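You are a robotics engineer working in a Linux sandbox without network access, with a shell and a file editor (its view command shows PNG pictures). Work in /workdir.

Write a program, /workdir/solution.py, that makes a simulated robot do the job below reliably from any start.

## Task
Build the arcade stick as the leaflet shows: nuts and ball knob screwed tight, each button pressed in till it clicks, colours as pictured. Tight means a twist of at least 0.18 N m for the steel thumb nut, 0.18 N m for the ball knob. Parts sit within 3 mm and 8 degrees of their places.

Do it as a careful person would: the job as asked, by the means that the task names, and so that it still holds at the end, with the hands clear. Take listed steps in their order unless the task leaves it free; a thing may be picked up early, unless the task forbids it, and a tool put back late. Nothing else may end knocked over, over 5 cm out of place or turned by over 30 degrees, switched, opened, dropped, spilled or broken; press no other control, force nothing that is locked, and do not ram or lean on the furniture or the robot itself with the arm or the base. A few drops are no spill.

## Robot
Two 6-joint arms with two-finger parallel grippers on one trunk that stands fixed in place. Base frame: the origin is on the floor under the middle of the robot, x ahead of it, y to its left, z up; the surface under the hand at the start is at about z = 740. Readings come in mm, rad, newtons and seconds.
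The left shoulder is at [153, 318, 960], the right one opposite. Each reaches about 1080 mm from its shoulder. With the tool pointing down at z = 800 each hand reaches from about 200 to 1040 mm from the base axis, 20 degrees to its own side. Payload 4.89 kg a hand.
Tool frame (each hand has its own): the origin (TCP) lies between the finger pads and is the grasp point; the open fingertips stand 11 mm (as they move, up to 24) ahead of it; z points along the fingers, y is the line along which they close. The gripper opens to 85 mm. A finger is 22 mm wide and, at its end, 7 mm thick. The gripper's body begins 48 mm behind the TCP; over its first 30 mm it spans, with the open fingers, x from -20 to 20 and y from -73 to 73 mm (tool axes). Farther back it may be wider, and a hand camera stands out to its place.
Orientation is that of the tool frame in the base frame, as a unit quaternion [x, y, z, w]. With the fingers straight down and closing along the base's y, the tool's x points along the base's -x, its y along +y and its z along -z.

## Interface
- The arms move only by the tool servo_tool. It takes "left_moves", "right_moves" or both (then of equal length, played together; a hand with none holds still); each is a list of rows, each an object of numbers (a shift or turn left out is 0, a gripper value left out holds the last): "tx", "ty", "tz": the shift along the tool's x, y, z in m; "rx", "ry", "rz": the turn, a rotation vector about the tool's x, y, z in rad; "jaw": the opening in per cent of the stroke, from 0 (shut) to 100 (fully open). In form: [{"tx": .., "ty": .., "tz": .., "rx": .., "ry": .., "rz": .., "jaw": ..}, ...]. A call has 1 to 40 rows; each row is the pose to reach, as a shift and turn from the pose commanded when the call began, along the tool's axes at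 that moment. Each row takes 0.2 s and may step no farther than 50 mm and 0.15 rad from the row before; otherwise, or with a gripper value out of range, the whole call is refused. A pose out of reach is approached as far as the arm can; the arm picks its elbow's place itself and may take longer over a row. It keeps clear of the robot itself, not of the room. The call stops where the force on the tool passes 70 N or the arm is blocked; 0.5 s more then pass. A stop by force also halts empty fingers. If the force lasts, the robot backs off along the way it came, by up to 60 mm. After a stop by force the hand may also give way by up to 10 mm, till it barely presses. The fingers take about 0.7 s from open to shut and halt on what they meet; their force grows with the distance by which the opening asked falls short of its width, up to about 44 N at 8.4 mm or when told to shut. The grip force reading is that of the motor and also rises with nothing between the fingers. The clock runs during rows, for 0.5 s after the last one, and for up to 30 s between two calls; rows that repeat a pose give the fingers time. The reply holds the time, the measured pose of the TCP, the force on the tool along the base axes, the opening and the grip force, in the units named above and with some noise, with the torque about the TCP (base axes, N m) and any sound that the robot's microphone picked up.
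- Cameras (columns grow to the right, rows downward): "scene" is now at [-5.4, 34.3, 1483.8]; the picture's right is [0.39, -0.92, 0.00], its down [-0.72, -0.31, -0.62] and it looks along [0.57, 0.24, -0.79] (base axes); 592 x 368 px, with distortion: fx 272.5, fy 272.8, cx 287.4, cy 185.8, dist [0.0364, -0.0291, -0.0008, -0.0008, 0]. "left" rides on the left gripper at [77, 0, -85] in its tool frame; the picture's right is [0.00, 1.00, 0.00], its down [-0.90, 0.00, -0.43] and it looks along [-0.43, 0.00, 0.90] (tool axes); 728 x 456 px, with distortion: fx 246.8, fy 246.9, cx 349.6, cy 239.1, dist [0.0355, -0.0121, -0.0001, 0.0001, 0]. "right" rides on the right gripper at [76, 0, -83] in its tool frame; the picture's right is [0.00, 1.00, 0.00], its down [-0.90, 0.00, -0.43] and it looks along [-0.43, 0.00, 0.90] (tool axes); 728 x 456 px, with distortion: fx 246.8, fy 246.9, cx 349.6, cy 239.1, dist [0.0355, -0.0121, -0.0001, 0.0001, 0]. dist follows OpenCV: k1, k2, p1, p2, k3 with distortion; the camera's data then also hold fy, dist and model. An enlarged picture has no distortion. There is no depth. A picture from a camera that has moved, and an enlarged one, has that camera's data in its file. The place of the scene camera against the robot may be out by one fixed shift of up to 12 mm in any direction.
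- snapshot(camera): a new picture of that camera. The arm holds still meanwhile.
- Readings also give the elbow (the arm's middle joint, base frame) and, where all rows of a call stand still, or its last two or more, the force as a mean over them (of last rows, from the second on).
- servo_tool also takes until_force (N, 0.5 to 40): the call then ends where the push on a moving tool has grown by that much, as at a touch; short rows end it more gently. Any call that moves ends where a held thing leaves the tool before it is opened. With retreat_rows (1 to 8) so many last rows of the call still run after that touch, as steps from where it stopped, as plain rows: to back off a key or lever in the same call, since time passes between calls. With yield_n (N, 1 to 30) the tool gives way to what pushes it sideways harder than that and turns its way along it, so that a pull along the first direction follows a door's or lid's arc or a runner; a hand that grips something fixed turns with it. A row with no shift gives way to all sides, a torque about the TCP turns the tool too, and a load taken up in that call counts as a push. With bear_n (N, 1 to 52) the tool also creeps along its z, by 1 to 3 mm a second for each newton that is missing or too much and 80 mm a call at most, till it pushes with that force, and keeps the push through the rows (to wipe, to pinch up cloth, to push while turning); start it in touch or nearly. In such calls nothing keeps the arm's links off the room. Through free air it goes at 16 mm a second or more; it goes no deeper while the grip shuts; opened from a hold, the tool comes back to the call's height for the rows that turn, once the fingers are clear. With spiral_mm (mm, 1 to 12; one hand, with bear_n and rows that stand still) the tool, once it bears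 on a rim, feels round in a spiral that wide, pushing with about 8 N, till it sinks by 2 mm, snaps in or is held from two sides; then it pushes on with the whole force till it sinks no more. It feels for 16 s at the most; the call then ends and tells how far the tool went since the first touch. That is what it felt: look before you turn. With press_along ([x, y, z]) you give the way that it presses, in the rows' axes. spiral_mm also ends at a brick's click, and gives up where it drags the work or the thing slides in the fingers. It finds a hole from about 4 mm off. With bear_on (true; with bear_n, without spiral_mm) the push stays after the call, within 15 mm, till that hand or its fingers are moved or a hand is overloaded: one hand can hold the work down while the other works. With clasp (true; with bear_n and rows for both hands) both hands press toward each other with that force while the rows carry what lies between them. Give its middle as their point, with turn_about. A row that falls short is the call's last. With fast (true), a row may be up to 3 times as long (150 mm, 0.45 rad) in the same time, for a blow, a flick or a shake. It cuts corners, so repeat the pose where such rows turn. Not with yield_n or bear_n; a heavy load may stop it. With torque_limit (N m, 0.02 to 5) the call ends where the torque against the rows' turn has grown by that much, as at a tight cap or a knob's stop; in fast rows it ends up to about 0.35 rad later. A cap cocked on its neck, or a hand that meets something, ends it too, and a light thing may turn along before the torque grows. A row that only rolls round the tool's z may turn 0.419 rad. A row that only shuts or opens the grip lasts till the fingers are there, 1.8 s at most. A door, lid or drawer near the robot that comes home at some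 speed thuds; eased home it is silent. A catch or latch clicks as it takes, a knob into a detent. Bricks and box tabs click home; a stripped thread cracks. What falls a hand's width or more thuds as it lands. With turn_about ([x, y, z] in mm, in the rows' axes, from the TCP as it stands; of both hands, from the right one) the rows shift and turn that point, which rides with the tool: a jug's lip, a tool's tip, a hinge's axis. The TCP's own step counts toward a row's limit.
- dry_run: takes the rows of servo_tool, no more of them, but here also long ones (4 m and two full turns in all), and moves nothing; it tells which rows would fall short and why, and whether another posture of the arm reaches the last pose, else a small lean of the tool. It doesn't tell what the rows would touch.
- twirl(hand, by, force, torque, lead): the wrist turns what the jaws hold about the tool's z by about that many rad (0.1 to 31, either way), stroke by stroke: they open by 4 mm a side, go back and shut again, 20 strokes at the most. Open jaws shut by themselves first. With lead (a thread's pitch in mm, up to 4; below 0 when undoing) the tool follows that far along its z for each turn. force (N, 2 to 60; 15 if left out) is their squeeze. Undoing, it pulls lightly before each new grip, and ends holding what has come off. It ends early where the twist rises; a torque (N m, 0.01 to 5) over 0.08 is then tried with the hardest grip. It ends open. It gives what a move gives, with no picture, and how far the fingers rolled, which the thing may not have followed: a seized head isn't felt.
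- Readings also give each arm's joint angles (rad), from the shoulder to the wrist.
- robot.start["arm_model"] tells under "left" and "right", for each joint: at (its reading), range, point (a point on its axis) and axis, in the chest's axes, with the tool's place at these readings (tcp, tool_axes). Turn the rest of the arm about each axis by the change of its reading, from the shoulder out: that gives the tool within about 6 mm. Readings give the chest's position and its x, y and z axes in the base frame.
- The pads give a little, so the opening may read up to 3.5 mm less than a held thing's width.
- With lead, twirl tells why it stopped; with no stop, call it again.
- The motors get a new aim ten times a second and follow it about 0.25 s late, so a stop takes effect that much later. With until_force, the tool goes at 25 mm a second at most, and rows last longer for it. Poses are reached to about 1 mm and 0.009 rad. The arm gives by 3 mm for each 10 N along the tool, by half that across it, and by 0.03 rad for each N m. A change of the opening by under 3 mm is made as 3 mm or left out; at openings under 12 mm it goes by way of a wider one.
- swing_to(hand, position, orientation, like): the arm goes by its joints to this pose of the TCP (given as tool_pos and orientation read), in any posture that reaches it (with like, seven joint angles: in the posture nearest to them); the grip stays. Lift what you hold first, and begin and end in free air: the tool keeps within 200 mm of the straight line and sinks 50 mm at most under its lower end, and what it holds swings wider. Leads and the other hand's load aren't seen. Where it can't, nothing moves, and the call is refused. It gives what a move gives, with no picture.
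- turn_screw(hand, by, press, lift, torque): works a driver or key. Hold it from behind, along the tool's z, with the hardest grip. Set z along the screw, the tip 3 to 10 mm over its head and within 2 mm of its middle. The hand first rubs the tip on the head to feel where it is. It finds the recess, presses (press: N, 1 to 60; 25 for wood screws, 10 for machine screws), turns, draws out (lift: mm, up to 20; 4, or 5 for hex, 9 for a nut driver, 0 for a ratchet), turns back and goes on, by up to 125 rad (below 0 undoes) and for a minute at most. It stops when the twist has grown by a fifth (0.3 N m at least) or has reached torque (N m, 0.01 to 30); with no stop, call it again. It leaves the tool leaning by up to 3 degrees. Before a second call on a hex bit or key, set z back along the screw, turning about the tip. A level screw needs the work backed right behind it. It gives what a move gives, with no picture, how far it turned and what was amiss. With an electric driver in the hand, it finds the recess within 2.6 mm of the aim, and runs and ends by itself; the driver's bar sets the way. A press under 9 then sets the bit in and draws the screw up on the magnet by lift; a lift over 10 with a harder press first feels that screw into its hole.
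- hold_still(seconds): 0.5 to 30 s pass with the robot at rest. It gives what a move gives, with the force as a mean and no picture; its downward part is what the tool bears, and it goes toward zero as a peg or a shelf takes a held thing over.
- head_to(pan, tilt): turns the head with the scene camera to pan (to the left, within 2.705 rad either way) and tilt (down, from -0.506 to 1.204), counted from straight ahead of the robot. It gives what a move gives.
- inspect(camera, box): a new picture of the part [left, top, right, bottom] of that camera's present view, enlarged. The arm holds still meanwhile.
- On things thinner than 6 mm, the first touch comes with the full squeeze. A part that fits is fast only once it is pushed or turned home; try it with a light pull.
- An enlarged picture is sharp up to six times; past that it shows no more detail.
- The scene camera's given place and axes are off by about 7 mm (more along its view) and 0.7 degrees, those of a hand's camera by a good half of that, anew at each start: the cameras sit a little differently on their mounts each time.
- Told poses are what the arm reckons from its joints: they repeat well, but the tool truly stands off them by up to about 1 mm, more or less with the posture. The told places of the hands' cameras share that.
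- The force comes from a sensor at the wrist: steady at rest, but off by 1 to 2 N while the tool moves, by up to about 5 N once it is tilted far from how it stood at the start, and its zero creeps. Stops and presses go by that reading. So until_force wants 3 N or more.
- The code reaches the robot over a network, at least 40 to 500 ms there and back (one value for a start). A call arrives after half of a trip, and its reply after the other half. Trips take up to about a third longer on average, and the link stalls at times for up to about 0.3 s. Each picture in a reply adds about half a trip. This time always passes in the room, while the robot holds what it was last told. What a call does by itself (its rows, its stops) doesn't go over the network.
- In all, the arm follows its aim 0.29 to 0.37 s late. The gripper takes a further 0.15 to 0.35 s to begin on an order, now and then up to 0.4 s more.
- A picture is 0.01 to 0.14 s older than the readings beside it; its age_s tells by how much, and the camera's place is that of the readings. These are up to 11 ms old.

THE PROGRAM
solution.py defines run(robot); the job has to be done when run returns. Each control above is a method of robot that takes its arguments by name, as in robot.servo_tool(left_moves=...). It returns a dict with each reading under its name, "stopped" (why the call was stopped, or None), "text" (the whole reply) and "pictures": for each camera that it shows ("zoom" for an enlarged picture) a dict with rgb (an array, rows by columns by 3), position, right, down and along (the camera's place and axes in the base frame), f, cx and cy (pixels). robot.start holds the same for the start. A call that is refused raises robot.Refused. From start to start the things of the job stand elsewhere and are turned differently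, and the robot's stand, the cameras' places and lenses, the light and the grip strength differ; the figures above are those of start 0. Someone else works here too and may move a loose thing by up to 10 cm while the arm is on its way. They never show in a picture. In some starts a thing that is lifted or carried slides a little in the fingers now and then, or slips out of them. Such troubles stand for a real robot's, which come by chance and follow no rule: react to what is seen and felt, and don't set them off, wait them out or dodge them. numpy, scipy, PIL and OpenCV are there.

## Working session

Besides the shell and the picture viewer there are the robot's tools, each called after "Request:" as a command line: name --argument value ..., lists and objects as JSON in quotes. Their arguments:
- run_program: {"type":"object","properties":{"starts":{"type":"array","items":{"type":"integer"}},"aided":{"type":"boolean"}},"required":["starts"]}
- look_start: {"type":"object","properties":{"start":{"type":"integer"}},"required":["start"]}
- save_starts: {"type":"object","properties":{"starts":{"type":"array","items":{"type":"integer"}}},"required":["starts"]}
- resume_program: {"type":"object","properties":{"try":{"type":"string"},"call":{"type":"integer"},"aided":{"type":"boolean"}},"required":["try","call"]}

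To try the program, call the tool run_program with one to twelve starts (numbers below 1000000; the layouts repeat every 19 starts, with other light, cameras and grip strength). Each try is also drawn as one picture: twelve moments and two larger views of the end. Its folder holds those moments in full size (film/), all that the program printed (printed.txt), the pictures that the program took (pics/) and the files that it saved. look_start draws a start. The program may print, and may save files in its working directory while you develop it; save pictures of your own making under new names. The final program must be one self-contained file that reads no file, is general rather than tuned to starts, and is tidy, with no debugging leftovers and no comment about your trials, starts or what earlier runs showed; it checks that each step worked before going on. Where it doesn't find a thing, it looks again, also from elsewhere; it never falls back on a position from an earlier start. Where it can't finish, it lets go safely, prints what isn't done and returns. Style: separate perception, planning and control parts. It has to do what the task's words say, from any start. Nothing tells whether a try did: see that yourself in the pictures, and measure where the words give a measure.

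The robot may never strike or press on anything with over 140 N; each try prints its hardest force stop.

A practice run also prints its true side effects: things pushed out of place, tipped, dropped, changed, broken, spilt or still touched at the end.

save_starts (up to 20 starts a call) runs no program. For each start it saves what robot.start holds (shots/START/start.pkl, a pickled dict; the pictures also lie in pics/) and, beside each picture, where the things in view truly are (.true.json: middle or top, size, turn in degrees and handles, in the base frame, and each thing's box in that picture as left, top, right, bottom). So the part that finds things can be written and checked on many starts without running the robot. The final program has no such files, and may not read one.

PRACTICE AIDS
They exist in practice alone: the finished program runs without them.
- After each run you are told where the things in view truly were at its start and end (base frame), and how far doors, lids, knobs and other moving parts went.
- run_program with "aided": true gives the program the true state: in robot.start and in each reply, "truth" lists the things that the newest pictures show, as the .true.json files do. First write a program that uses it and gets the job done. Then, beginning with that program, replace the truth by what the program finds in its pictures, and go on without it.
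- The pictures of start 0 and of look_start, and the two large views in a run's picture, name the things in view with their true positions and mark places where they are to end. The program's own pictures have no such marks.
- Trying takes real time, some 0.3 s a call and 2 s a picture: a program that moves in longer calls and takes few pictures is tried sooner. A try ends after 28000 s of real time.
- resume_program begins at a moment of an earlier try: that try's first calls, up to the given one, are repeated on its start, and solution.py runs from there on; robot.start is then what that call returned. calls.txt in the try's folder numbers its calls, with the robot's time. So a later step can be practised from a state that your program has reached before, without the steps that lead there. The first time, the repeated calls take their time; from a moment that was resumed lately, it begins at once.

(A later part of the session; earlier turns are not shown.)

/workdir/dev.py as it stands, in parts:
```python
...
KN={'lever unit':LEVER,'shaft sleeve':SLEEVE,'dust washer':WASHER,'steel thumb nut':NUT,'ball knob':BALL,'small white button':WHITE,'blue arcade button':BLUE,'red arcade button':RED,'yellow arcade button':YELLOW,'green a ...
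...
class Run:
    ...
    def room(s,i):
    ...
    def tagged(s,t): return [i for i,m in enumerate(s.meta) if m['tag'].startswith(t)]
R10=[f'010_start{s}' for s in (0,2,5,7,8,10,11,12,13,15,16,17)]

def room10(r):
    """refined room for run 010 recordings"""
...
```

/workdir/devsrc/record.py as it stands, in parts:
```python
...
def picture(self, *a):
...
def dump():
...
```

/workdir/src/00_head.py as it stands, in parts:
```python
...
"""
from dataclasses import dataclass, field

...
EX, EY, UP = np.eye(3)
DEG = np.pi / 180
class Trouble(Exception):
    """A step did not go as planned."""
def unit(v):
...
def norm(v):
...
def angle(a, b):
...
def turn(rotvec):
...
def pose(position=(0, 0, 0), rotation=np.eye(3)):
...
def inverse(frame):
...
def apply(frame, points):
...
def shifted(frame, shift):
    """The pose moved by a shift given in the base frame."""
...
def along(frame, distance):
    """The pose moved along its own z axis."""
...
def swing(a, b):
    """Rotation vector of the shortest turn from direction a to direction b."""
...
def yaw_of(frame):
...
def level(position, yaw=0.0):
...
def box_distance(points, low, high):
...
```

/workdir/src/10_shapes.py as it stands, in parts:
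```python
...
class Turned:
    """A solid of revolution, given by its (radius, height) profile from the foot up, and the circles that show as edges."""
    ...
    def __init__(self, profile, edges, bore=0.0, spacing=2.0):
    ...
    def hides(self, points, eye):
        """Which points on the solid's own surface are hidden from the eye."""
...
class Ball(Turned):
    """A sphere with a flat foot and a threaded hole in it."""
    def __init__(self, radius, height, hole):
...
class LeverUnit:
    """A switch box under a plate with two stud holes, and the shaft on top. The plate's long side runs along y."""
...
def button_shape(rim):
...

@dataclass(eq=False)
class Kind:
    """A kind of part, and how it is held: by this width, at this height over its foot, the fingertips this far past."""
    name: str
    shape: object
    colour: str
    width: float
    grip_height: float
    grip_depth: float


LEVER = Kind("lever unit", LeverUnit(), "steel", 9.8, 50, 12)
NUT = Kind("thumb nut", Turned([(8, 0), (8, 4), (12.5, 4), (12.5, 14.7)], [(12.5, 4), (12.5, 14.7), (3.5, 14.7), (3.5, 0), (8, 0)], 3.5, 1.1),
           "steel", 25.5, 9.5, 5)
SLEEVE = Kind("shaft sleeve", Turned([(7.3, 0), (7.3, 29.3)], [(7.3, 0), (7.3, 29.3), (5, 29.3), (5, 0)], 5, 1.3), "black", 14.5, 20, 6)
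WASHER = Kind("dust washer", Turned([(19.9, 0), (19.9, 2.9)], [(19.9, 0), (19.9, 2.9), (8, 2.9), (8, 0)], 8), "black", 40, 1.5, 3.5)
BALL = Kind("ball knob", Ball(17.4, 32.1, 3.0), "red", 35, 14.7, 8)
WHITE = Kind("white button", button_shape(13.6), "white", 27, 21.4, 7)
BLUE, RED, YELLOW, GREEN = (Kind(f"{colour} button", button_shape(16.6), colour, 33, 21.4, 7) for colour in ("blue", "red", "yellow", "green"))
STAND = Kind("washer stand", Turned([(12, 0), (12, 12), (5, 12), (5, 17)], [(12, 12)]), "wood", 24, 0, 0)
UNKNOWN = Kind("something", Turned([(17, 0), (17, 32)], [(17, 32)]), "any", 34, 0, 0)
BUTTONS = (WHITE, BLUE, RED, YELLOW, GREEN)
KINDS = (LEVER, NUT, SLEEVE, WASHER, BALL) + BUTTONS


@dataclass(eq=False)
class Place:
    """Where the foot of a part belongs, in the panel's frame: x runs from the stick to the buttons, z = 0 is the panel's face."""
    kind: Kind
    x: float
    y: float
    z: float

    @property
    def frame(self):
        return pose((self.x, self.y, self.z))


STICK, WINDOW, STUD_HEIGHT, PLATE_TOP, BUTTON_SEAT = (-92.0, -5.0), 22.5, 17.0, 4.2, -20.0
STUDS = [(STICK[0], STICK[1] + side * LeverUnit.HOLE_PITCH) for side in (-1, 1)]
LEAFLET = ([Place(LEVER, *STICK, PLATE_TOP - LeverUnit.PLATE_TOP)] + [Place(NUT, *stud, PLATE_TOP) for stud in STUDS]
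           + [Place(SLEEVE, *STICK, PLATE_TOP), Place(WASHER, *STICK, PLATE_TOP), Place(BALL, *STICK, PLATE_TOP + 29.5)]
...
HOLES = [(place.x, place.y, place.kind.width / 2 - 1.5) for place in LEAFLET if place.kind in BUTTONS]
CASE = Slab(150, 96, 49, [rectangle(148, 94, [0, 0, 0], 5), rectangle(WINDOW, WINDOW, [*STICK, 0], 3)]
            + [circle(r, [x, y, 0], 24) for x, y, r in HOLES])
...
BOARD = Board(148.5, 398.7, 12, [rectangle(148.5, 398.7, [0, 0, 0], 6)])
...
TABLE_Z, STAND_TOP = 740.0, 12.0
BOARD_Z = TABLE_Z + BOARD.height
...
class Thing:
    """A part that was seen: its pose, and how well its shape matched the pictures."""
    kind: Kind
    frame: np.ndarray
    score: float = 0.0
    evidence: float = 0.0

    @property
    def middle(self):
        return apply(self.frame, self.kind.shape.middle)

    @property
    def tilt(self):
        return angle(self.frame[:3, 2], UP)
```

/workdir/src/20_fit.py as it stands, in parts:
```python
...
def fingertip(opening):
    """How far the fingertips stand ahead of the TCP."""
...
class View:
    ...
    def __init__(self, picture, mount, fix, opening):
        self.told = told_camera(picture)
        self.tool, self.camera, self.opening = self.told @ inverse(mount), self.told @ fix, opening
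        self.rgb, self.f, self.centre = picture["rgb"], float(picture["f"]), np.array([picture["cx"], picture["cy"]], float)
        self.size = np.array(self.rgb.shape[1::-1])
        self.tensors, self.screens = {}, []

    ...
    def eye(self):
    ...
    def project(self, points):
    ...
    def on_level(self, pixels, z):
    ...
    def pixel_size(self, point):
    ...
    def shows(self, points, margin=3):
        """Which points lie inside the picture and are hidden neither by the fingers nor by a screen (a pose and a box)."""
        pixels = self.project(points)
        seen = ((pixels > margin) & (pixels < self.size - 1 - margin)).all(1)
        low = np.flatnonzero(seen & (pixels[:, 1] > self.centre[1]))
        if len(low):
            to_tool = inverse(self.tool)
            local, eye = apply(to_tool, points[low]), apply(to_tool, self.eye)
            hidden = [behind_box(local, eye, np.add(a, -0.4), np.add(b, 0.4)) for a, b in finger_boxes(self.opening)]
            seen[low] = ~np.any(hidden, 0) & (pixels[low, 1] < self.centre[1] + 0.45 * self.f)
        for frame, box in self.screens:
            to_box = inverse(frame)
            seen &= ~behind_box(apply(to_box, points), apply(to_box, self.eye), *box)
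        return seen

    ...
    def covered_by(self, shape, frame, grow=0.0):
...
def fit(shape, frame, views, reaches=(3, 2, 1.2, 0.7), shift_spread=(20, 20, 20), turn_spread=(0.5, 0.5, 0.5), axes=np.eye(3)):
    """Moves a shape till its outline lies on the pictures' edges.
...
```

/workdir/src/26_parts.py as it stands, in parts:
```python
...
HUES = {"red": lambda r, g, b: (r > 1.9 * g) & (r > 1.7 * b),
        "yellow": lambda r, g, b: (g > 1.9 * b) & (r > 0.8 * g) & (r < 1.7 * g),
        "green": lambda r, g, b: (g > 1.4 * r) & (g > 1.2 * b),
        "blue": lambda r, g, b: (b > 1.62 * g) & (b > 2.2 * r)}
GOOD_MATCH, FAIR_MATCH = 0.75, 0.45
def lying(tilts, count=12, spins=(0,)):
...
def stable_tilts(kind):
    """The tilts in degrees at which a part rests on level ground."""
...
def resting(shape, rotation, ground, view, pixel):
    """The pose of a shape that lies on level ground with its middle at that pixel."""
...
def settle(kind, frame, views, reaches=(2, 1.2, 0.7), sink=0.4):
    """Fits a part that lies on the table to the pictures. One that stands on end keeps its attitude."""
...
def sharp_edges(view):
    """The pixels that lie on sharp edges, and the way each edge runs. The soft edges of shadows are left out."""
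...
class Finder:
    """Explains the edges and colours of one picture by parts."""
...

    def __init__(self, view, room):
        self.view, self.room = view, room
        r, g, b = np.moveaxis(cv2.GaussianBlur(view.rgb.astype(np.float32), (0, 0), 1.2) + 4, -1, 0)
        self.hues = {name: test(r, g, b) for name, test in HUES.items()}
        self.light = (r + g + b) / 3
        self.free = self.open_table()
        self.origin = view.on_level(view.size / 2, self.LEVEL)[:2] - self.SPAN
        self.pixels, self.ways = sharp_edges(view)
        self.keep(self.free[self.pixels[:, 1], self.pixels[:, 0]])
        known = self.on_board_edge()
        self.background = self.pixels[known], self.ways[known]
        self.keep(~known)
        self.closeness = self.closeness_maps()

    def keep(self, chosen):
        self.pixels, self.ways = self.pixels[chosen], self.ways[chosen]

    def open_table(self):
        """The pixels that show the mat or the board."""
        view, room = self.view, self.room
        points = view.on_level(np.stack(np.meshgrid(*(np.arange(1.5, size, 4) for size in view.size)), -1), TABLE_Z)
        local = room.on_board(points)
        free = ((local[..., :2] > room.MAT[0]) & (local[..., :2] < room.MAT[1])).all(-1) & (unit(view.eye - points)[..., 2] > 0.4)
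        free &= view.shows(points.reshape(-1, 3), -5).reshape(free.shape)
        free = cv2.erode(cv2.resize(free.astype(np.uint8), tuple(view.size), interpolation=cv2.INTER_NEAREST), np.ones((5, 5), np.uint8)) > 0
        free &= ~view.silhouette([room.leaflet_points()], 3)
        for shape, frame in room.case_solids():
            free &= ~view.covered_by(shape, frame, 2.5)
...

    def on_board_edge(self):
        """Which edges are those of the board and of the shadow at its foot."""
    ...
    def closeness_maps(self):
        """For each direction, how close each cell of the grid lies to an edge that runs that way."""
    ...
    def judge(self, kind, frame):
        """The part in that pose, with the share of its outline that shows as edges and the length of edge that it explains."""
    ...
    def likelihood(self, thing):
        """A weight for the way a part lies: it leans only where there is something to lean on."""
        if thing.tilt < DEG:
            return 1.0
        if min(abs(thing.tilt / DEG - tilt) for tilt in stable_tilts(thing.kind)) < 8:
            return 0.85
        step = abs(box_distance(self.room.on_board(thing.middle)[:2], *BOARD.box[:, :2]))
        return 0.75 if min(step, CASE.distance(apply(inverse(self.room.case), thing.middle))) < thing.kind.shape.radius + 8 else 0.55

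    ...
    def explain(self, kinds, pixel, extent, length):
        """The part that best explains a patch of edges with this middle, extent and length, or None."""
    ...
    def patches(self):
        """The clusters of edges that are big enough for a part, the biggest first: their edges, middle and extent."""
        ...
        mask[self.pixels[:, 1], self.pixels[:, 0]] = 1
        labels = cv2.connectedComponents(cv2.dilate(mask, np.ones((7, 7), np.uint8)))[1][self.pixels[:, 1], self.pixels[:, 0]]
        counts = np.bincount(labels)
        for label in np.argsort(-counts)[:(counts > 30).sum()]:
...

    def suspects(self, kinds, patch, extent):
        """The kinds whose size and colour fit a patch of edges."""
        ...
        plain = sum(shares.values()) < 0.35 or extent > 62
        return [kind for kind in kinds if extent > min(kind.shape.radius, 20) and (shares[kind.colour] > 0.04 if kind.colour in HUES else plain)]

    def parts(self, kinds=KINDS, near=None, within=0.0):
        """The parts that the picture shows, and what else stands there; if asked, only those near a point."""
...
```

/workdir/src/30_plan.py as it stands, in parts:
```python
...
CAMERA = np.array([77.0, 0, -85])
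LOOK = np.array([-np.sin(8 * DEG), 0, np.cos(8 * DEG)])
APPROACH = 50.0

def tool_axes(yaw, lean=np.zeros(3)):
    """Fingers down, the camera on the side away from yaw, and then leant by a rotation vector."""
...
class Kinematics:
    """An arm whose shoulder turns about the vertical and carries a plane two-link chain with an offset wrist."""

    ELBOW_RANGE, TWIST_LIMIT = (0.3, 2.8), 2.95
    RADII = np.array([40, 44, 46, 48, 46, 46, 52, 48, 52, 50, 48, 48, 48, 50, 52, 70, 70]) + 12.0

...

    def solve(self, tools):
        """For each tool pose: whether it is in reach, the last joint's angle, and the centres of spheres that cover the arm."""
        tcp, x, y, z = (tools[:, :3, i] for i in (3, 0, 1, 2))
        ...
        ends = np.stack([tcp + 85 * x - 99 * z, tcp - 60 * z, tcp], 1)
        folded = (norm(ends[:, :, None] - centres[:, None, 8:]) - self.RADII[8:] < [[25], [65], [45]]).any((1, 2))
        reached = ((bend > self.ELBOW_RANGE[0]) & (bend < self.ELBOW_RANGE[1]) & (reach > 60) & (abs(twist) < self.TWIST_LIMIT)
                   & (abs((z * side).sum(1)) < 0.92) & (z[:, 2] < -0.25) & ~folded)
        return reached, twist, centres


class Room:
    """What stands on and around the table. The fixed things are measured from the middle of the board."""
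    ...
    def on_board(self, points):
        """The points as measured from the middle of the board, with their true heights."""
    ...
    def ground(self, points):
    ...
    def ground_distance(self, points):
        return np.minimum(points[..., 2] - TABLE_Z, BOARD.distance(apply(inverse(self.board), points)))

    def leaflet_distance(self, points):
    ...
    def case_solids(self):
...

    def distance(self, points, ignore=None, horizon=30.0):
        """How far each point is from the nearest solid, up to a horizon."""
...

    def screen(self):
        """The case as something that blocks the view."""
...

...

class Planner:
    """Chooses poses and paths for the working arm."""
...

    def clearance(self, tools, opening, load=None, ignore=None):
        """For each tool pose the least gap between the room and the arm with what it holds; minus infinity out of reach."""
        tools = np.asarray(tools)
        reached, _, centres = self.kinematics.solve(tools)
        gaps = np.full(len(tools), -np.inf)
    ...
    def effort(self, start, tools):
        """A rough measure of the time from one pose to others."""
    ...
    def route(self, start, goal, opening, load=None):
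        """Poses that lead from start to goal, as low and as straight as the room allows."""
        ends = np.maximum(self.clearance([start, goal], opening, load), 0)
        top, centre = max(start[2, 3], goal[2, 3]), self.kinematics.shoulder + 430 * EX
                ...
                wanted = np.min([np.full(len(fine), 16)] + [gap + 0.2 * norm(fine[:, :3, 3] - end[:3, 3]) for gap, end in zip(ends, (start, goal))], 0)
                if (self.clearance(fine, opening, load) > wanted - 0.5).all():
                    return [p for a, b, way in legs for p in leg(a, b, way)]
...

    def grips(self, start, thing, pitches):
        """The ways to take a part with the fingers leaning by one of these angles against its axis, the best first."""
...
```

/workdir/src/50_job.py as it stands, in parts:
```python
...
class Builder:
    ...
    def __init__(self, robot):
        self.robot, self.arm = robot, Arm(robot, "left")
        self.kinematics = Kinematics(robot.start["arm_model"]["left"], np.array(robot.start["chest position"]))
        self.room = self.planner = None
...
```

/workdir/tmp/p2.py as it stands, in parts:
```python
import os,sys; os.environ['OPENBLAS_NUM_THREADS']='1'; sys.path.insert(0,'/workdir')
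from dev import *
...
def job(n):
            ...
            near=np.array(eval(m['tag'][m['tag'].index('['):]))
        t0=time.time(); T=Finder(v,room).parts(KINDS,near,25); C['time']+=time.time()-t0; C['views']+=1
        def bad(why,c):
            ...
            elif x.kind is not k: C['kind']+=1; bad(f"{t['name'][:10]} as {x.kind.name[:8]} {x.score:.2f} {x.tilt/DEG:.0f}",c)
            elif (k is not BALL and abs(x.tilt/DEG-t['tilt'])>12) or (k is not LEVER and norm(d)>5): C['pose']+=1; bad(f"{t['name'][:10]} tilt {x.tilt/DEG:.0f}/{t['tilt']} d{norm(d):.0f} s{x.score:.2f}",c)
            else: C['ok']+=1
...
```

```bash
cd /workdir && python3 - <<'E'
def sub(p,a,b):
    s=open(p).read(); assert a in s,(p,a); open(p,'w').write(s.replace(a,b))
def cut(p,a,b,new):
    s=open(p).read(); i=s.index(a); j=s.index(b,i) if b else len(s); open(p,'w').write(s[:i]+new+s[j:])

# ---------------- product
p='src/10_shapes.py'
cut(p,"@dataclass(eq=False)\nclass Kind:","STICK, WINDOW",'''@dataclass(eq=False)
class Hold:
    """Where the fingers close on a part: its width there, the height over its foot, and how far the tips reach past."""
    width: float
    height: float
    depth: float


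@dataclass(eq=False)
class Kind:
    """A kind of part. The first of its holds is the one to fit it by."""
    name: str
    shape: object
    colour: str
    holds: tuple = ()


def button(colour, rim):
    return Kind(f"{colour} button", button_shape(rim), colour, (Hold(2 * rim, 21.4, 7), Hold(2 * rim - 3.8, 7, 5)))


LEVER = Kind("lever unit", LeverUnit(), "steel", (Hold(9.8, 50, 12),))
NUT = Kind("thumb nut", Turned([(8, 0), (8, 4), (12.5, 4), (12.5, 14.7)], [(12.5, 4), (12.5, 14.7), (3.5, 14.7), (3.5, 0), (8, 0)], 3.5, 1.1),
           "steel", (Hold(25.5, 9.5, 4.5),))
SLEEVE = Kind("shaft sleeve", Turned([(7.3, 0), (7.3, 29.3)], [(7.3, 0), (7.3, 29.3), (5, 29.3), (5, 0)], 5, 1.3), "black", (Hold(14.7, 20, 6),))
WASHER = Kind("dust washer", Turned([(19.9, 0), (19.9, 2.9)], [(19.9, 0), (19.9, 2.9), (8, 2.9), (8, 0)], 8), "black", (Hold(40, 1.5, 4),))
BALL = Kind("ball knob", Ball(17.4, 32.1, 3.0), "red", (Hold(34.6, 14.7, 8),))
WHITE = button("white", 13.6)
BLUE, RED, YELLOW, GREEN = (button(colour, 16.6) for colour in ("blue", "red", "yellow", "green"))
STAND = Kind("washer stand", Turned([(12, 0), (12, 12), (5, 12), (5, 17)], [(12, 12)]), "wood")
UNKNOWN = Kind("something", Turned([(17, 0), (17, 32)], [(17, 32)]), "any")
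BUTTONS = (WHITE, BLUE, RED, YELLOW, GREEN)
KINDS = (LEVER, NUT, SLEEVE, WASHER, BALL) + BUTTONS


@dataclass(eq=False)
class Place:
    """Where the foot of a part belongs, in the panel's frame: x runs from the stick to the buttons, z = 0 is the panel's face.

    On its way down the part meets its hole or pin with its foot at the height entry, and is caught by it below the height caught.
    """
    kind: Kind
    x: float
    y: float
    z: float
    entry: float
    caught: float

    @property
    def frame(self):
        return pose((self.x, self.y, self.z))


''')
cut(p,"LEAFLET = (","CASE = Slab",'''SHAFT_TOP = PLATE_TOP + LeverUnit.shaft.height
LEAFLET = ([Place(LEVER, *STICK, PLATE_TOP - LeverUnit.PLATE_TOP, 0, -25)]
           + [Place(NUT, *stud, PLATE_TOP, STUD_HEIGHT, STUD_HEIGHT - 3.5) for stud in STUDS]
           + [Place(SLEEVE, *STICK, PLATE_TOP, SHAFT_TOP, 15), Place(WASHER, *STICK, PLATE_TOP, SHAFT_TOP, 22),
              Place(BALL, *STICK, PLATE_TOP + 29.5, SHAFT_TOP, SHAFT_TOP - 2.8)]
           + [Place(kind, x, y, BUTTON_SEAT, 0, -4) for kind, x, y in (
               (WHITE, 37, 66), (WHITE, 78, 66), (WHITE, 119, 66),
               (BLUE, -4, 4), (RED, 37, 16), (YELLOW, 78, 16), (GREEN, 119, 10),
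               (GREEN, -8, -42), (YELLOW, 33, -30), (RED, 74, -30), (BLUE, 115, -36))])
HOLES = [(place.x, place.y, place.kind.shape.radius - 1.6) for place in LEAFLET if place.kind in BUTTONS]
''')
cut(p,'    """A part that was seen','    @property\n    def middle(self):\n        return apply(self.frame, self.kind','''    """A part that was seen: its pose, how well its shape matched the picture, and how far to trust that."""
    kind: Kind
    frame: np.ndarray
    score: float = 0.0
    evidence: float = 0.0
    trust: float = 0.0

''')

# ---------------- views
p='src/20_fit.py'
sub(p,"self.tensors, self.screens = {}, []","self.tensors, self.screens, self.blind = {}, [], np.zeros(self.rgb.shape[:2], bool)")
sub(p,'''        low = np.flatnonzero(seen &''','''        seen[seen] = ~self.blind[pixels[seen, 1].astype(int), pixels[seen, 0].astype(int)]
        low = np.flatnonzero(seen &''')
sub(p,'''hidden neither by the fingers nor by a screen (a pose and a box)."""''','''not hidden: by the fingers, a screen (a pose and a box) or a blind spot."""''')

# ---------------- finder
p='src/26_parts.py'
cut(p,"    def __init__(self, view, room):","    def open_table",'''    def __init__(self, view, room):
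        self.view, self.room = view, room
        r, g, b = np.moveaxis(cv2.GaussianBlur(view.rgb.astype(np.float32), (0, 0), 1.2) + 4, -1, 0)
        self.hues = {name: test(r, g, b) for name, test in HUES.items()}
        self.light = (r + g + b) / 3
        self.free = self.open_table()
        self.origin = view.on_level(view.size / 2, self.LEVEL)[:2] - self.SPAN
        self.pixels, self.ways = sharp_edges(view)
        self.keep(self.within(self.free))
        known = self.on_board_edge()
        self.background = self.pixels[known], self.ways[known]
        self.keep(~known)
        self.closeness = None

    def within(self, mask):
        return mask[self.pixels[:, 1], self.pixels[:, 0]]

    def keep(self, chosen):
        self.pixels, self.ways = self.pixels[chosen], self.ways[chosen]

''')
cut(p,"    def parts(self",None,'''    def parts(self, near=None, within=0.0):
        """The parts that the picture shows, and what else stands there; if asked, only those near a point."""
        things, others, rest = [], [], copy.copy(self)
        rest.closeness = rest.closeness_maps()
        while True:
            patch, pixel, extent = next(rest.patches(), (None, None, None))
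            if patch is None:
                return things + [other for other in others if all(thing.distance(other.middle) > 20 for thing in things)]
            point, thing = self.view.on_level(pixel, BOARD_Z + 10), None
            length = patch.sum() * self.view.pixel_size(point)
            wanted = near is None or norm((point - near)[:2]) < within + extent / 2
            if wanted:
                thing = rest.explain(rest.suspects(patch, extent), pixel, extent, length)
            covered = thing and self.view.covered_by(thing.kind.shape, thing.frame, 2.5)
            if thing and rest.within(covered)[patch].any():
                things.append(self.rated(thing))
                rest.free = rest.free & ~covered
                rest.keep(~rest.within(covered))
                rest.closeness = rest.closeness_maps()
                continue
            if wanted and 18 < extent < 70 and length > 2.2 * extent:
                others.append(Thing(UNKNOWN, resting(UNKNOWN.shape, np.eye(3), float(self.room.ground(point)), self.view, pixel)))
            rest.keep(~patch)

    def shown_share(self, thing):
        covered = self.view.covered_by(thing.kind.shape, thing.frame)
        return (covered & self.free).sum() / max(covered.sum(), 1) * self.view.shows(apply(thing.frame, thing.kind.shape.hull)).mean()

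    def rated(self, thing):
        """The part with the trust it deserves, and for a ball the way its hole faces."""
        if thing.kind is BALL:
            thing.frame = with_hole(thing.frame, [self.view], self.room)
        thing.trust = thing.score * self.likelihood(thing) ** 0.5 * self.shown_share(thing) - 0.3 * self.view.pixel_size(thing.middle) + 0.15
        return thing

    def shows_nothing_at(self, thing):
        edges = self.within(self.view.covered_by(thing.kind.shape, thing.frame, 2)).sum() * self.view.pixel_size(thing.middle)
        return self.shown_share(thing) > 0.8 and edges < 2.2 * thing.kind.shape.radius

    def overlap(self, a, b):
        """Whether two sightings claim the same bit of the picture or of the table."""
        if min(a.distance(b.middle), b.distance(a.middle)) < 3:
            return True
        masks = [self.view.covered_by(thing.kind.shape, thing.frame) for thing in (a, b)]
        return norm(a.middle - b.middle) < 90 and (masks[0] & masks[1]).sum() > 0.5 * max(min(mask.sum() for mask in masks), 50)

    def revised(self, known, **where):
        """A list of sightings, brought up to date by this picture."""
        known = [thing for thing in known if thing.kind is STAND or not self.shows_nothing_at(thing)]
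        for thing in self.parts(**where):
            rivals = [other for other in known if norm(thing.middle - other.middle) < 90 and self.overlap(thing, other)]
            stands = [other for other in rivals if other.kind is STAND]
            if (thing.kind is WASHER or not stands) and all(thing.trust > other.trust - 0.12 for other in rivals):
                known = [other for other in known if other not in rivals or other in stands] + [thing]
        return known


def with_hole(frame, views, room):
    """The pose of a ball, turned so that its hole lies where a picture shows it."""
    shape, sightings = BALL.shape, []
    centre = apply(frame, shape.middle)
    for view in views:
        scale, inside = view.pixel_size(centre), view.covered_by(shape, frame)
        red = cv2.GaussianBlur(view.rgb[..., 0].astype(np.float32), (0, 0), 0.8) + 4
        disc = lambda mm: cv2.getStructuringElement(cv2.MORPH_ELLIPSE, (int(mm / scale) | 1,) * 2)
        around = cv2.morphologyEx(np.where(inside, cv2.morphologyEx(red, cv2.MORPH_OPEN, disc(4)), 0), cv2.MORPH_CLOSE, disc(9))
        dark = (red < 0.72 * around) & (cv2.erode(inside.astype(np.uint8), disc(3)) > 0)
        _, _, stats, middles = cv2.connectedComponentsWithStats(dark.astype(np.uint8))
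        sightings += [(area * scale ** 2, view, middle) for area, middle in zip(stats[1:, 4], middles[1:]) if 6 < area * scale ** 2 < 45]
    if not sightings:
        return frame
    _, view, pixel = max(sightings, key=lambda sighting: sighting[0])
    ray = view.ray(pixel)
    aside = view.eye + ray * (ray @ (centre - view.eye)) - centre
    foot = aside - ray * np.sqrt(max(shape.middle[2] ** 2 - aside @ aside, 0))
    return resting(shape, turn(swing(UP, -unit(foot))), float(room.ground(centre)), view, view.project(centre))


def confirm(thing, finders):
    """The part as two pictures together show it, or None where they do not agree."""
    views, results = [finder.view for finder in finders], []
    for guess in [thing] + [other for other in finders[-1].parts(thing.middle, 12) if other.kind is not UNKNOWN and finders[-1].overlap(thing, other)]:
        frame = fit(guess.kind.shape, guess.frame, views, (6, 4), (6, 6, 8), (1e-3, 1e-3, 1e-3))
        frame = settle(guess.kind, frame, views, sink=4)
        verdicts = [finder.judge(guess.kind, frame) for finder in finders]
        result = Thing(guess.kind, frame, min(v.score for v in verdicts), sum(v.evidence for v in verdicts), thing.trust)
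        if result.score > FAIR_MATCH - 0.05:
            results.append(result)
    return max(results, key=lambda result: result.evidence * finders[0].likelihood(result), default=None)


''')
sub(p,"    def suspects(self, kinds, patch, extent):","    def suspects(self, patch, extent):")
sub(p,"return [kind for kind in kinds if extent > min(","return [kind for kind in KINDS if extent > min(")
sub(p,"[1][self.pixels[:, 1], self.pixels[:, 0]]\n        counts","[1]\n        labels = self.within(labels)\n        counts")
sub(p,'''        if thing.tilt < DEG:
            return 1.0
''','''        if thing.tilt < DEG or thing.kind is BALL:
            return 0.8 if thing.kind is WASHER and thing.frame[2, 3] < BOARD_Z + STAND_TOP / 2 else 1.0
''')
sub(p,"            return 0.85\n","            return 0.85 if thing.tilt < 150 * DEG else 0.75\n")
sub('src/00_head.py',"from dataclasses import dataclass, field","import copy\nfrom dataclasses import dataclass")
sub('src/10_shapes.py','''        return angle(self.frame[:3, 2], UP)
''','''        return angle(self.frame[:3, 2], UP)

    def distance(self, points):
        return self.kind.shape.distance(apply(inverse(self.frame), points))
''')

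# ---------------- planning
p='src/30_plan.py'
sub(p,"APPROACH = 50.0","APPROACH, RELEASE, STEEPEST = 50.0, 6.0, 62 * DEG")
sub(p,"    def solve(self, tools):\n","    def solve(self, tools, margin=0.0):\n")
sub(p,"ELBOW_RANGE, TWIST_LIMIT = (0.3, 2.8), 2.95","ELBOW_RANGE, TWIST_LIMIT = (0.25, 2.85), 2.97")
sub(p,'''        reached = ((bend > self.ELBOW_RANGE[0]) & (bend < self.ELBOW_RANGE[1]) & (reach > 60) & (abs(twist) < self.TWIST_LIMIT)
                   & (abs((z * side).sum(1)) < 0.92) & (z[:, 2] < -0.25) & ~folded)''','''        reached = ((bend > self.ELBOW_RANGE[0] + margin) & (bend < self.ELBOW_RANGE[1] - margin) & (abs(twist) < self.TWIST_LIMIT - margin)
                   & (reach > 50 + 200 * margin) & (abs((z * side).sum(1)) < 0.94 - margin / 2) & (z[:, 2] < -0.25) & ~folded)''')
sub(p,"- self.RADII[8:] < [[25], [65], [45]])","- self.RADII[8:] < np.array([[20], [60], [40]]) + 60 * margin)")
sub(p,"BOARD.distance(apply(inverse(self.board), points)))","box_distance(apply(inverse(self.board), points), BOARD.box[0] - 50 * UP, BOARD.box[1]))")
cut(p,"    def distance(self, points, ignore=None, horizon=30.0):","    def screen",'''    def distance(self, points, ignore=None, horizon=30.0, ground=True):
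        """How far each point is from the nearest solid, up to a horizon."""
        flat = points.reshape(-1, 3)
        local = self.on_board(flat)
        gaps = np.min([self.leaflet_distance(flat), self.WALL_AHEAD - local[:, 0], self.WALL_LEFT - local[:, 1], box_distance(local, *self.SILL),
                       box_distance(local, *self.CLUTTER)] + [self.ground_distance(flat) + self.GROUND_GIVE] * ground, 0)
        low = np.flatnonzero(flat[:, 2] < self.case[2, 3] + 80 + horizon)
        for shape, frame in self.case_solids() + [(t.kind.shape, t.frame) for t in self.loose if t is not ignore]:
            near = low[norm(flat[low] - frame[:3, 3]) < np.hypot(shape.radius, shape.height) + horizon]
            if len(near):
                gaps[near] = np.minimum(gaps[near], shape.distance(apply(inverse(frame), flat[near])))
        return np.minimum(gaps, horizon).reshape(points.shape[:-1])

''')
cut(p,"@dataclass\nclass Grip:","class Planner",'''@dataclass
class Grip:
    """A way to take a part: the tool's pose and the opening on the way there, and the tilt to put it down at if it cannot be fitted so."""
    tool: np.ndarray
    hold: Hold
    opening: float
    cost: float
    put_tilt: float = None


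''')
sub(p,"    def clearance(self, tools, opening, load=None, ignore=None):","    def clearance(self, tools, opening, load=None, ignore=None, margin=0.12):")
sub(p,"reached, _, centres = self.kinematics.solve(tools)","reached, _, centres = self.kinematics.solve(tools, margin)")
sub(p,"ends = np.maximum(self.clearance([start, goal], opening, load), 0)","ends = np.clip(self.clearance([start, goal], opening, load, margin=-0.1), -8, None)")
sub(p,"if (self.clearance(fine, opening, load) > wanted - 0.5).all():","if (self.clearance(fine, opening, load, margin=0) > wanted - 0.5).all():")
cut(p,"    def grips(self",None,'''    def grips(self, start, thing, hold, pitches, put_tilt=None):
        """The ways to take a part with the fingers leaning by one of these angles against its axis."""
        axis = thing.frame[:3, 2]
        coaxial = turn(swing(UP, axis)) @ tool_axes(np.arctan2(axis[1], axis[0]) if thing.tilt > DEG else yaw_of(thing.frame))
        rotations = np.array([coaxial @ turn(UP * a * np.pi / 12) @ turn(EY * pitch) for a in range(24) for pitch in pitches])
        rotations = rotations[rotations[:, 2, 2] < -np.cos(STEEPEST)]
        contact, found = apply(thing.frame, UP * hold.height), []
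        for share, spare, price in ((1, 16, 0), (1, 8, 0.25), (0.6, 12, 0.6), (0.8, 4.5, 0.9), (0.3, 12, 1.2), (0.4, 4.5, 1.6)):
            tools = np.array([pose(contact - r[:, 2] * (fingertip(hold.width) - share * hold.depth), r) for r in rotations]).reshape(-1, 4, 4)
            if len(tools) == 0 or len(found) > 30:
                break
            least = Room.GROUND_GIVE + 0.1
            gaps = np.where(self.clearance(tools, hold.width + 4) > least, 30.0, 0.0)
            for back in (0, 10, 25, APPROACH):
                fine = gaps > least
                if fine.any():
                    gaps[fine] = np.minimum(gaps[fine], self.clearance([along(tool, -back) for tool in tools[fine]], hold.width + spare, ignore=thing))
            hidden = [self.room.hides(thing.middle[None] - 8 * UP, apply(along(tool, -APPROACH), CAMERA))[0] for tool in tools]
            costs = price + self.effort(start, tools) + 1.5 * np.clip(1 - gaps / 7, 0, 1) + 3 * (1 + tools[:, 2, 2]) + hidden
            if put_tilt is not None:
                costs += 3 * (1 - np.cos(np.arccos(np.clip(-tools[:, :3, 2] @ axis, -1, 1)) - put_tilt * DEG))
            found += [Grip(tool, hold, hold.width + spare, cost, put_tilt) for tool, cost, gap in zip(tools, costs, gaps) if gap > least]
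        return found

    def pick(self, start, thing, place):
        """How to take a part: so that it can be fitted at once, or else so that it can be put down in a better way."""
        kind, tilt = thing.kind, thing.tilt / DEG
        if tilt < (30 if kind is not BALL else 1):
            for grip in sorted(self.grips(start, thing, kind.holds[0], [0]), key=lambda grip: grip.cost)[:12]:
                if self.seat(grip.tool, held(thing, grip.tool), grip.hold, place) is not None:
                    return grip
        lying_tilt = 75 if kind is BALL else next((t for t in stable_tilts(kind) if 80 < t < 100), None)
        for put_tilt in [0] * (tilt < 112) + [lying_tilt] * (lying_tilt is not None and tilt > 40):
            pitches = [pitch * DEG for pitch in range(-165, 180, 15) if abs(abs(pitch) - put_tilt) * DEG < STEEPEST]
            grips = [grip for hold in kind.holds for grip in self.grips(start, thing, hold, pitches, put_tilt)]
            for grip in sorted(grips, key=lambda grip: grip.cost)[:12]:
                if self.put_down(grip.tool, held(thing, grip.tool), grip.hold, put_tilt, thing) is not None:
                    return grip
        raise Trouble(f"the {kind.name} lies where the fingers cannot take it")

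    def spots(self, kind, near, ignore):
        """Free level spots that are handy for the arm, the best first."""
        local = np.stack(np.meshgrid(np.arange(-260, 131, 20.0), np.arange(-440, 441, 20.0), [0.0]), -1).reshape(-1, 3)
        points = apply(self.room.board, local)
        points[:, 2] = self.room.ground(points)
        gaps = self.room.distance(points + 15 * UP, ignore, 160, ground=False) - kind.shape.radius
        steps = abs(box_distance(local[:, :2], *BOARD.box[:, :2])) - min(kind.shape.radius, 32)
        reach = norm((points - self.kinematics.shoulder)[:, :2])
        costs = np.maximum(abs(reach - 560) - 110, 0) / 150 + norm(points - near) / 600 - np.minimum(gaps, 90) / 60 - np.minimum(steps, 45) / 60
        return points[[i for i in np.argsort(costs) if gaps[i] > 25 and steps[i] > 8]]

    def put_down(self, start, load, hold, tilt, ignore=None, spot=None):
        """The tool pose that lays the held part on a free spot at that tilt, or None."""
        shape = load.kind.shape
        rotations = np.array(lying([tilt], 12, range(0, 360, 15)))
        rotations = rotations[(rotations @ load.frame[:3, :3].T)[:, 2, 2] < -np.cos(STEEPEST)]
        for spot in self.spots(load.kind, start[:3, 3], ignore)[:60:5] if spot is None else [spot]:
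            frames = [pose(spot - r @ shape.middle - UP * ((shape.hull - shape.middle) @ r[2]).min(), r) for r in rotations]
            tools = np.array([frame @ inverse(load.frame) for frame in frames]).reshape(-1, 4, 4)
            if len(tools) == 0:
                break
            gaps = np.min([self.clearance(tools, hold.width, ignore=ignore)]
                          + [self.clearance([along(tool, -back) for tool in tools], hold.width + 14, ignore=ignore) for back in (0, APPROACH)], 0)
            if gaps.max() > Room.GROUND_GIVE + 0.5:
                costs = self.effort(start, tools) + 3 * (1 + tools[:, 2, 2]) + np.clip(1 - gaps / 10, 0, 1) + 99 * (gaps <= Room.GROUND_GIVE + 0.5)
                return tools[np.argmin(costs)]
        return None

    def seat(self, start, load, hold, place, keep_yaw=False):
        """The tool pose that has the held part as deep in its place as the fingers can go, or None."""
        goal = self.room.case @ place.frame
        spins = np.array([0, np.pi]) if place.kind is LEVER else yaw_of(inverse(goal) @ start @ load.frame) + np.arange(24) * np.pi / 12
        tools = np.array([goal @ level((0, 0, 0), spin) @ inverse(load.frame) for spin in spins])
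        if keep_yaw:
            tools = tools[[np.argmax(tools[:, :3, 0] @ start[:3, 0])]]
        rises = np.arange(0, place.caught - place.z - 1, 1.5)
        options = np.array([shifted(tool, goal[:3, 2] * rise) for tool in tools for rise in rises])
        above = self.clearance([shifted(tool, goal[:3, 2] * (place.entry - place.z + 25)) for tool in tools], hold.width, margin=0.12 * (not keep_yaw))
        gaps = np.minimum(self.clearance(options, hold.width + RELEASE, margin=0.12 * (not keep_yaw)), np.repeat(above, len(rises)))
        off_panel = norm(apply(inverse(self.room.case), options[:, :3, 3] + options[:, :3, 0] * CAMERA[0])[:, :2])
        costs = np.tile(rises, len(tools)) / 8 + 1.5 * np.clip(1 - gaps / 4, 0, 1) + self.effort(start, options) + off_panel / 300
        return options[np.argmin(costs + 99 * (gaps < 1))] if gaps.max() >= 1 else None


def held(thing, tool):
    """A part as it sits in the fingers."""
    return Thing(thing.kind, inverse(tool) @ thing.frame)


''')
s=open('tmp/p2.py').read().replace("parts(KINDS,near,25)","parts(near,25)").replace("(k is not BALL and abs(x.tilt/DEG-t['tilt'])>12)","(abs(x.tilt/DEG-t['tilt'])>12)"); open('tmp/p2.py','w').write(s)
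E
time python3 tmp/p2.py look
```

```text
{'time': 114, 'views': 287, 'n': 248, 'ok': 244, 'false': 1, 'miss': 1, 'pose': 3}
real	1m1.857s
user	1m54.875s
sys	0m1.904s
```

View /workdir/tmp/a.png

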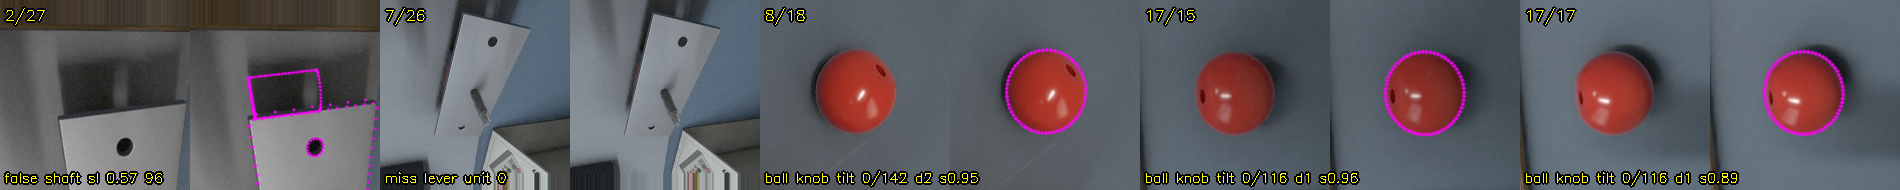

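```bash
cd /workdir && python3 - <<'E'
def sub(p,a,b):
    s=open(p).read(); assert a in s,(p,a); open(p,'w').write(s.replace(a,b))
p='src/26_parts.py'
s=open(p).read(); i=s.index("        scale, inside = view.pixel_size(centre)"); j=s.index("        _, _, stats, middles")
s=s[:i]+'''        scale = view.pixel_size(centre)
        disc = lambda mm: cv2.getStructuringElement(cv2.MORPH_ELLIPSE, (int(mm / scale) | 1,) * 2)
        inside = cv2.erode(view.covered_by(shape, frame).astype(np.uint8), disc(2.5)) > 0
        red = cv2.GaussianBlur(view.rgb[..., 0].astype(np.float32), (0, 0), 0.8) + 4
        matt = cv2.morphologyEx(red, cv2.MORPH_OPEN, disc(1.5)) * inside
        around = cv2.morphologyEx(np.where(inside, matt, cv2.dilate(matt, disc(3))), cv2.MORPH_CLOSE, disc(8))
        dark = (red < 0.75 * np.minimum(around, cv2.medianBlur(view.rgb[..., 0].copy(), int(11 / scale) | 1) + 4.0)) & inside
'''+s[j:]
s=s.replace("if 6 < area * scale ** 2 < 45]","if 4 < area * scale ** 2 < 45]")
open(p,'w').write(s)
E
cat > tmp/v2.py <<'E'
import os,sys; sys.path.insert(0,'/workdir')
from dev import *
for n in R10:
    r=Run(n); room=room10(r); out=[]
    for i in r.tagged('look ball'):
        if r.meta[i]['f']<600:
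            v=r.view(i); t=[t for t in v.meta['truth'] if 'ball' in t['name']][0]
            T=[x for x in Finder(v,room).parts(np.array(t['centre']),10) if x.kind is BALL]
            out.append((T[0].frame[:3,2].round(2),round(T[0].tilt/DEG)) if T[0].tilt else 0)
    print(n,t['tilt'],out)
E
python3 tmp/v2.py
cat > tmp/g1.py <<'E'
import os,sys; os.environ['OPENBLAS_NUM_THREADS']='1'; sys.path.insert(0,'/workdir')
from dev import *
from multiprocessing import Pool
cv2.setNumThreads(1)
def job(n):
    r=Run(n); room=room10(r); f=f'tmp/map_{n}.pkl'; out=[]
    if not os.path.exists(f) or 'redo' in sys.argv:
        for i in r.tagged('survey')+r.tagged('look'):
            if r.meta[i]['f']>600: continue
            v=r.view(i); v.screens=[room.screen()]; room.loose=Finder(v,room).revised(room.loose)
            if i==r.tagged('survey')[-1]: out.append('  survey: '+' '.join(f'{k.name[:5]}{sum(t.kind is k for t in room.loose)}' for k in KINDS+(UNKNOWN,)))
        pickle.dump([(t.kind.name,t.frame,t.score,t.trust) for t in room.loose],open(f,'wb'))
    KN['something']=UNKNOWN
    room.loose=[Thing(KN[k],fr,s,0,tr) for k,fr,s,tr in pickle.load(open(f,'rb'))]
    out.append('  final:  '+' '.join(f'{k.name[:5]}{sum(t.kind is k for t in room.loose)}' for k in KINDS+(UNKNOWN,)))
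    st=pickle.load(open(f'shots/{n[9:]}/start.pkl','rb')); P=Planner(Kinematics(st['arm_model']['left'],np.array(st['chest position'])),room)
    tool=pose([550,400,950],tool_axes(0))
    for place in LEAFLET:
        C=sorted([t for t in room.loose if t.kind is place.kind],key=lambda t:-t.trust)
        if not C: out.append(f'  no {place.kind.name}'); continue
        t=C[0]; t0=time.time()
        try:
            g=P.pick(tool,t,place); s=''
            if g.put_tilt is None: seat=P.seat(g.tool,held(t,g.tool),g.hold,place); rise=(inverse(room.case)@seat@held(t,g.tool).frame)[2,3]-place.z; s=f'rise {rise:.1f}'
            else: seat=P.put_down(g.tool,held(t,g.tool),g.hold,g.put_tilt,t); s=f'put {g.put_tilt} lean {angle(seat[:3,2],-UP)/DEG:.0f} at {seat[:2,3].round()}'
            if g.put_tilt is not None or g.cost>1.2 or 'all' in sys.argv: out.append(f'  {t.kind.name} {t.middle.round()} tilt {t.tilt/DEG:.0f}: w{g.hold.width:.0f} open+{g.opening-g.hold.width:.0f} cost {g.cost:.1f} lean {angle(g.tool[:3,2],-UP)/DEG:.0f} {s} {time.time()-t0:.1f}s')
        except Trouble as e: out.append(f'  FAIL {t.kind.name} {t.middle.round()} tilt {t.tilt/DEG:.0f} {e}')
        room.loose.remove(t); room.fitted.append(place)
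    return n+'\n'+'\n'.join(out)
with Pool(2) as p: print('\n'.join(p.map(job,['010_start'+a for a in sys.argv[1:] if a.isdigit()] or R10,1)))
E
time python3 tmp/g1.py
```

```text
010_start0 0 [0, 0, 0]
010_start2 0 [0, 0, 0]
010_start5 0 [0, 0, 0]
010_start7 0 [0, 0, 0]
010_start8 142 [(array([-0.03, -0.62, -0.79]), 142), (array([-0.05, -0.63, -0.78]), 141), (array([-0.07, -0.64, -0.77]), 140)]
010_start10 0 [0, 0, 0]
010_start11 163 [(array([ 0.01, -0.28, -0.96]), 164), (array([-0.01, -0.29, -0.96]), 163), (array([-0.02, -0.32, -0.95]), 161)]
010_start12 0 [0, 0, 0]
010_start13 0 [0, 0, 0]
010_start15 0 [0, 0, 0]
010_start16 0 [0, 0, 0]
010_start17 116 [(array([-0.02,  0.94, -0.33]), 109), (array([-0.14,  0.95, -0.27]), 106), (array([-0.02,  0.9 , -0.44]), 116)]
010_start0
  survey: lever1 thumb2 shaft1 dust 1 ball 1 white3 blue 1 red b2 yello2 green2 somet1
  final:  lever1 thumb2 shaft1 dust 1 ball 1 white3 blue 2 red b2 yello2 green2 somet0
  white button [463.  15. 753.] tilt 84: w27 open+4 cost 3.5 lean 26 put 84 lean 21 at [388. -48.] 1.7s
  blue button [457.  58. 755.] tilt 84: w33 open+16 cost 1.8 lean 39 put 0 lean 45 at [417.  58.] 0.5s
010_start2
  survey: lever1 thumb2 shaft1 dust 1 ball 1 white3 blue 2 red b2 yello2 green1 somet0
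  final:  lever1 thumb2 shaft1 dust 1 ball 1 white3 blue 2 red b2 yello2 green2 somet0
  thumb nut [480. 531. 752.] tilt 56: w26 open+12 cost 2.1 lean 26 put 0 lean 30 at [388. 759.] 1.4s
010_start5
  survey: lever1 thumb0 shaft1 dust 1 ball 1 white4 blue 2 red b2 yello2 green2 somet0
  final:  lever1 thumb2 shaft1 dust 1 ball 1 white3 blue 2 red b2 yello2 green2 somet0
010_start7
  survey: lever1 thumb2 shaft1 dust 1 ball 1 white3 blue 2 red b2 yello2 green2 somet0
  final:  lever1 thumb2 shaft2 dust 1 ball 1 white3 blue 2 red b2 yello2 green2 somet0
  FAIL thumb nut [739. 475. 759.] tilt 0 the thumb nut lies where the fingers cannot take it
  red button [430.  67. 754.] tilt 180: w29 open+16 cost 2.2 lean 45 put 84 lean 51 at [578. 653.] 1.8s
  blue button [495. -40. 755.] tilt 84: w33 open+16 cost 1.9 lean 39 put 0 lean 45 at [440. -36.] 0.5s
010_start8
  survey: lever1 thumb2 shaft1 dust 1 ball 1 white2 blue 2 red b2 yello2 green2 somet1
  final:  lever1 thumb2 shaft1 dust 1 ball 1 white3 blue 2 red b2 yello2 green2 somet0
  ball knob [777. 807. 757.] tilt 142: w35 open+16 cost 1.4 lean 37 put 75 lean 30 at [584. 785.] 0.3s
  white button [606. -33. 753.] tilt 84: w27 open+16 cost 2.4 lean 24 put 0 lean 60 at [550. -21.] 0.5s
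  green button [867. -37. 767.] tilt 0: w33 open+16 cost 0.5 lean 15 put 0 lean 15 at [567.   7.] 0.6s
  green button [613. 331. 756.] tilt 83: w33 open+16 cost 1.6 lean 38 put 0 lean 45 at [557. 394.] 0.4s
  red button [910.  45. 766.] tilt 0: w33 open+16 cost 0.5 lean 15 put 0 lean 15 at [567.  47.] 0.5s
  blue button [617. 261. 759.] tilt 45: w33 open+16 cost 0.6 lean 30 put 0 lean 15 at [555. 264.] 0.7s
010_start10
  survey: lever1 thumb2 shaft1 dust 1 ball 1 white3 blue 2 red b2 yello2 green2 somet0
  final:  lever1 thumb2 shaft1 dust 1 ball 1 white3 blue 2 red b2 yello2 green2 somet0
  lever unit [862. 941. 770.] tilt 0: w10 open+16 cost 0.5 lean 15 put 0 lean 15 at [543. 858.] 0.3s
  thumb nut [925. 839. 759.] tilt 0: w26 open+16 cost 0.8 lean 15 put 0 lean 15 at [560. 838.] 0.2s
  shaft sleeve [917. 747. 767.] tilt 0: w15 open+16 cost 0.5 lean 15 put 0 lean 15 at [581. 779.] 0.2s
  red button [942.  28. 754.] tilt 0: w33 open+16 cost 0.5 lean 15 put 0 lean 15 at [569.  24.] 0.5s
  blue button [616. 139. 759.] tilt 44: w33 open+16 cost 0.7 lean 29 put 0 lean 15 at [575. 141.] 0.7s
010_start11
  survey: lever1 thumb2 shaft1 dust 1 ball 1 white3 blue 2 red b2 yello2 green2 somet0
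  final:  lever1 thumb2 shaft1 dust 1 ball 1 white3 blue 2 red b2 yello2 green2 somet0
  ball knob [590. 898. 757.] tilt 163: w35 open+16 cost 2.0 lean 43 put 75 lean 45 at [478. 883.] 0.3s
  white button [501.  56. 753.] tilt 84: w27 open+16 cost 2.3 lean 24 put 0 lean 60 at [466.  20.] 0.5s
  yellow button [509. 132. 756.] tilt 84: w33 open+16 cost 1.8 lean 39 put 0 lean 45 at [483. 127.] 0.5s
010_start12
  survey: lever1 thumb2 shaft1 dust 1 ball 1 white3 blue 2 red b2 yello2 green2 somet0
  final:  lever1 thumb2 shaft1 dust 1 ball 1 white3 blue 2 red b2 yello2 green2 somet0
  lever unit [983. 810. 769.] tilt 0: w10 open+16 cost 1.1 lean 30 put 0 lean 30 at [545. 762.] 0.2s
  white button [929. -44. 767.] tilt 0: w27 open+16 cost 1.1 lean 30 put 0 lean 30 at [525. -89.] 0.5s
  green button [958.  27. 754.] tilt 0: w33 open+16 cost 1.1 lean 30 put 0 lean 30 at [723. 145.] 0.6s
  blue button [619.  -2. 756.] tilt 84: w33 open+16 cost 1.9 lean 39 put 0 lean 45 at [582.   8.] 0.5s
010_start13
  survey: lever1 thumb2 shaft1 dust 1 ball 1 white3 blue 2 red b2 yello2 green2 somet0
  final:  lever1 thumb2 shaft1 dust 1 ball 1 white3 blue 2 red b2 yello2 green2 somet0
  thumb nut [750. 754. 752.] tilt 56: w26 open+16 cost 1.5 lean 19 put 90 lean 15 at [534. 787.] 5.0s
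010_start15
  survey: lever1 thumb2 shaft1 dust 1 ball 1 white3 blue 2 red b2 yello2 green2 somet0
  final:  lever1 thumb2 shaft1 dust 1 ball 1 white3 blue 2 red b2 yello2 green2 somet0
  white button [883. -54. 766.] tilt 0: w27 open+16 cost 0.5 lean 15 put 0 lean 15 at [ 475. -105.] 0.5s
  yellow button [ 874. -136.  754.] tilt 0: w33 open+16 cost 1.2 lean 30 put 0 lean 30 at [514. -61.] 0.4s
  blue button [567. 128. 759.] tilt 49: w33 open+16 cost 0.8 lean 19 put 0 lean 30 at [526. 134.] 0.6s
010_start16
  survey: lever1 thumb2 shaft1 dust 1 ball 1 white3 blue 2 red b2 yello2 green2 somet0
  final:  lever1 thumb2 shaft1 dust 1 ball 1 white3 blue 2 red b2 yello2 green2 somet0
  blue button [877. -72. 766.] tilt 0: w33 open+16 cost 0.5 lean 15 put 0 lean 15 at [565.  75.] 0.5s
  red button [973. -11. 755.] tilt 0: w33 open+8 cost 2.0 lean 30 put 0 lean 30 at [561.  73.] 0.5s
  yellow button [ 838. -129.  755.] tilt 0: w33 open+16 cost 0.6 lean 15 put 0 lean 15 at [568.  77.] 0.6s
010_start17
  survey: lever1 thumb2 shaft1 dust 1 ball 1 white3 blue 2 red b2 yello2 green2 somet0
  final:  lever1 thumb2 shaft1 dust 1 ball 1 white3 blue 2 red b2 yello2 green2 somet0
  ball knob [587. 842. 757.] tilt 116: w35 open+16 cost 1.2 lean 4 put 75 lean 45 at [490. 823.] 0.4s
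real	3m36.253s
user	7m4.977s
sys	0m3.202s
```

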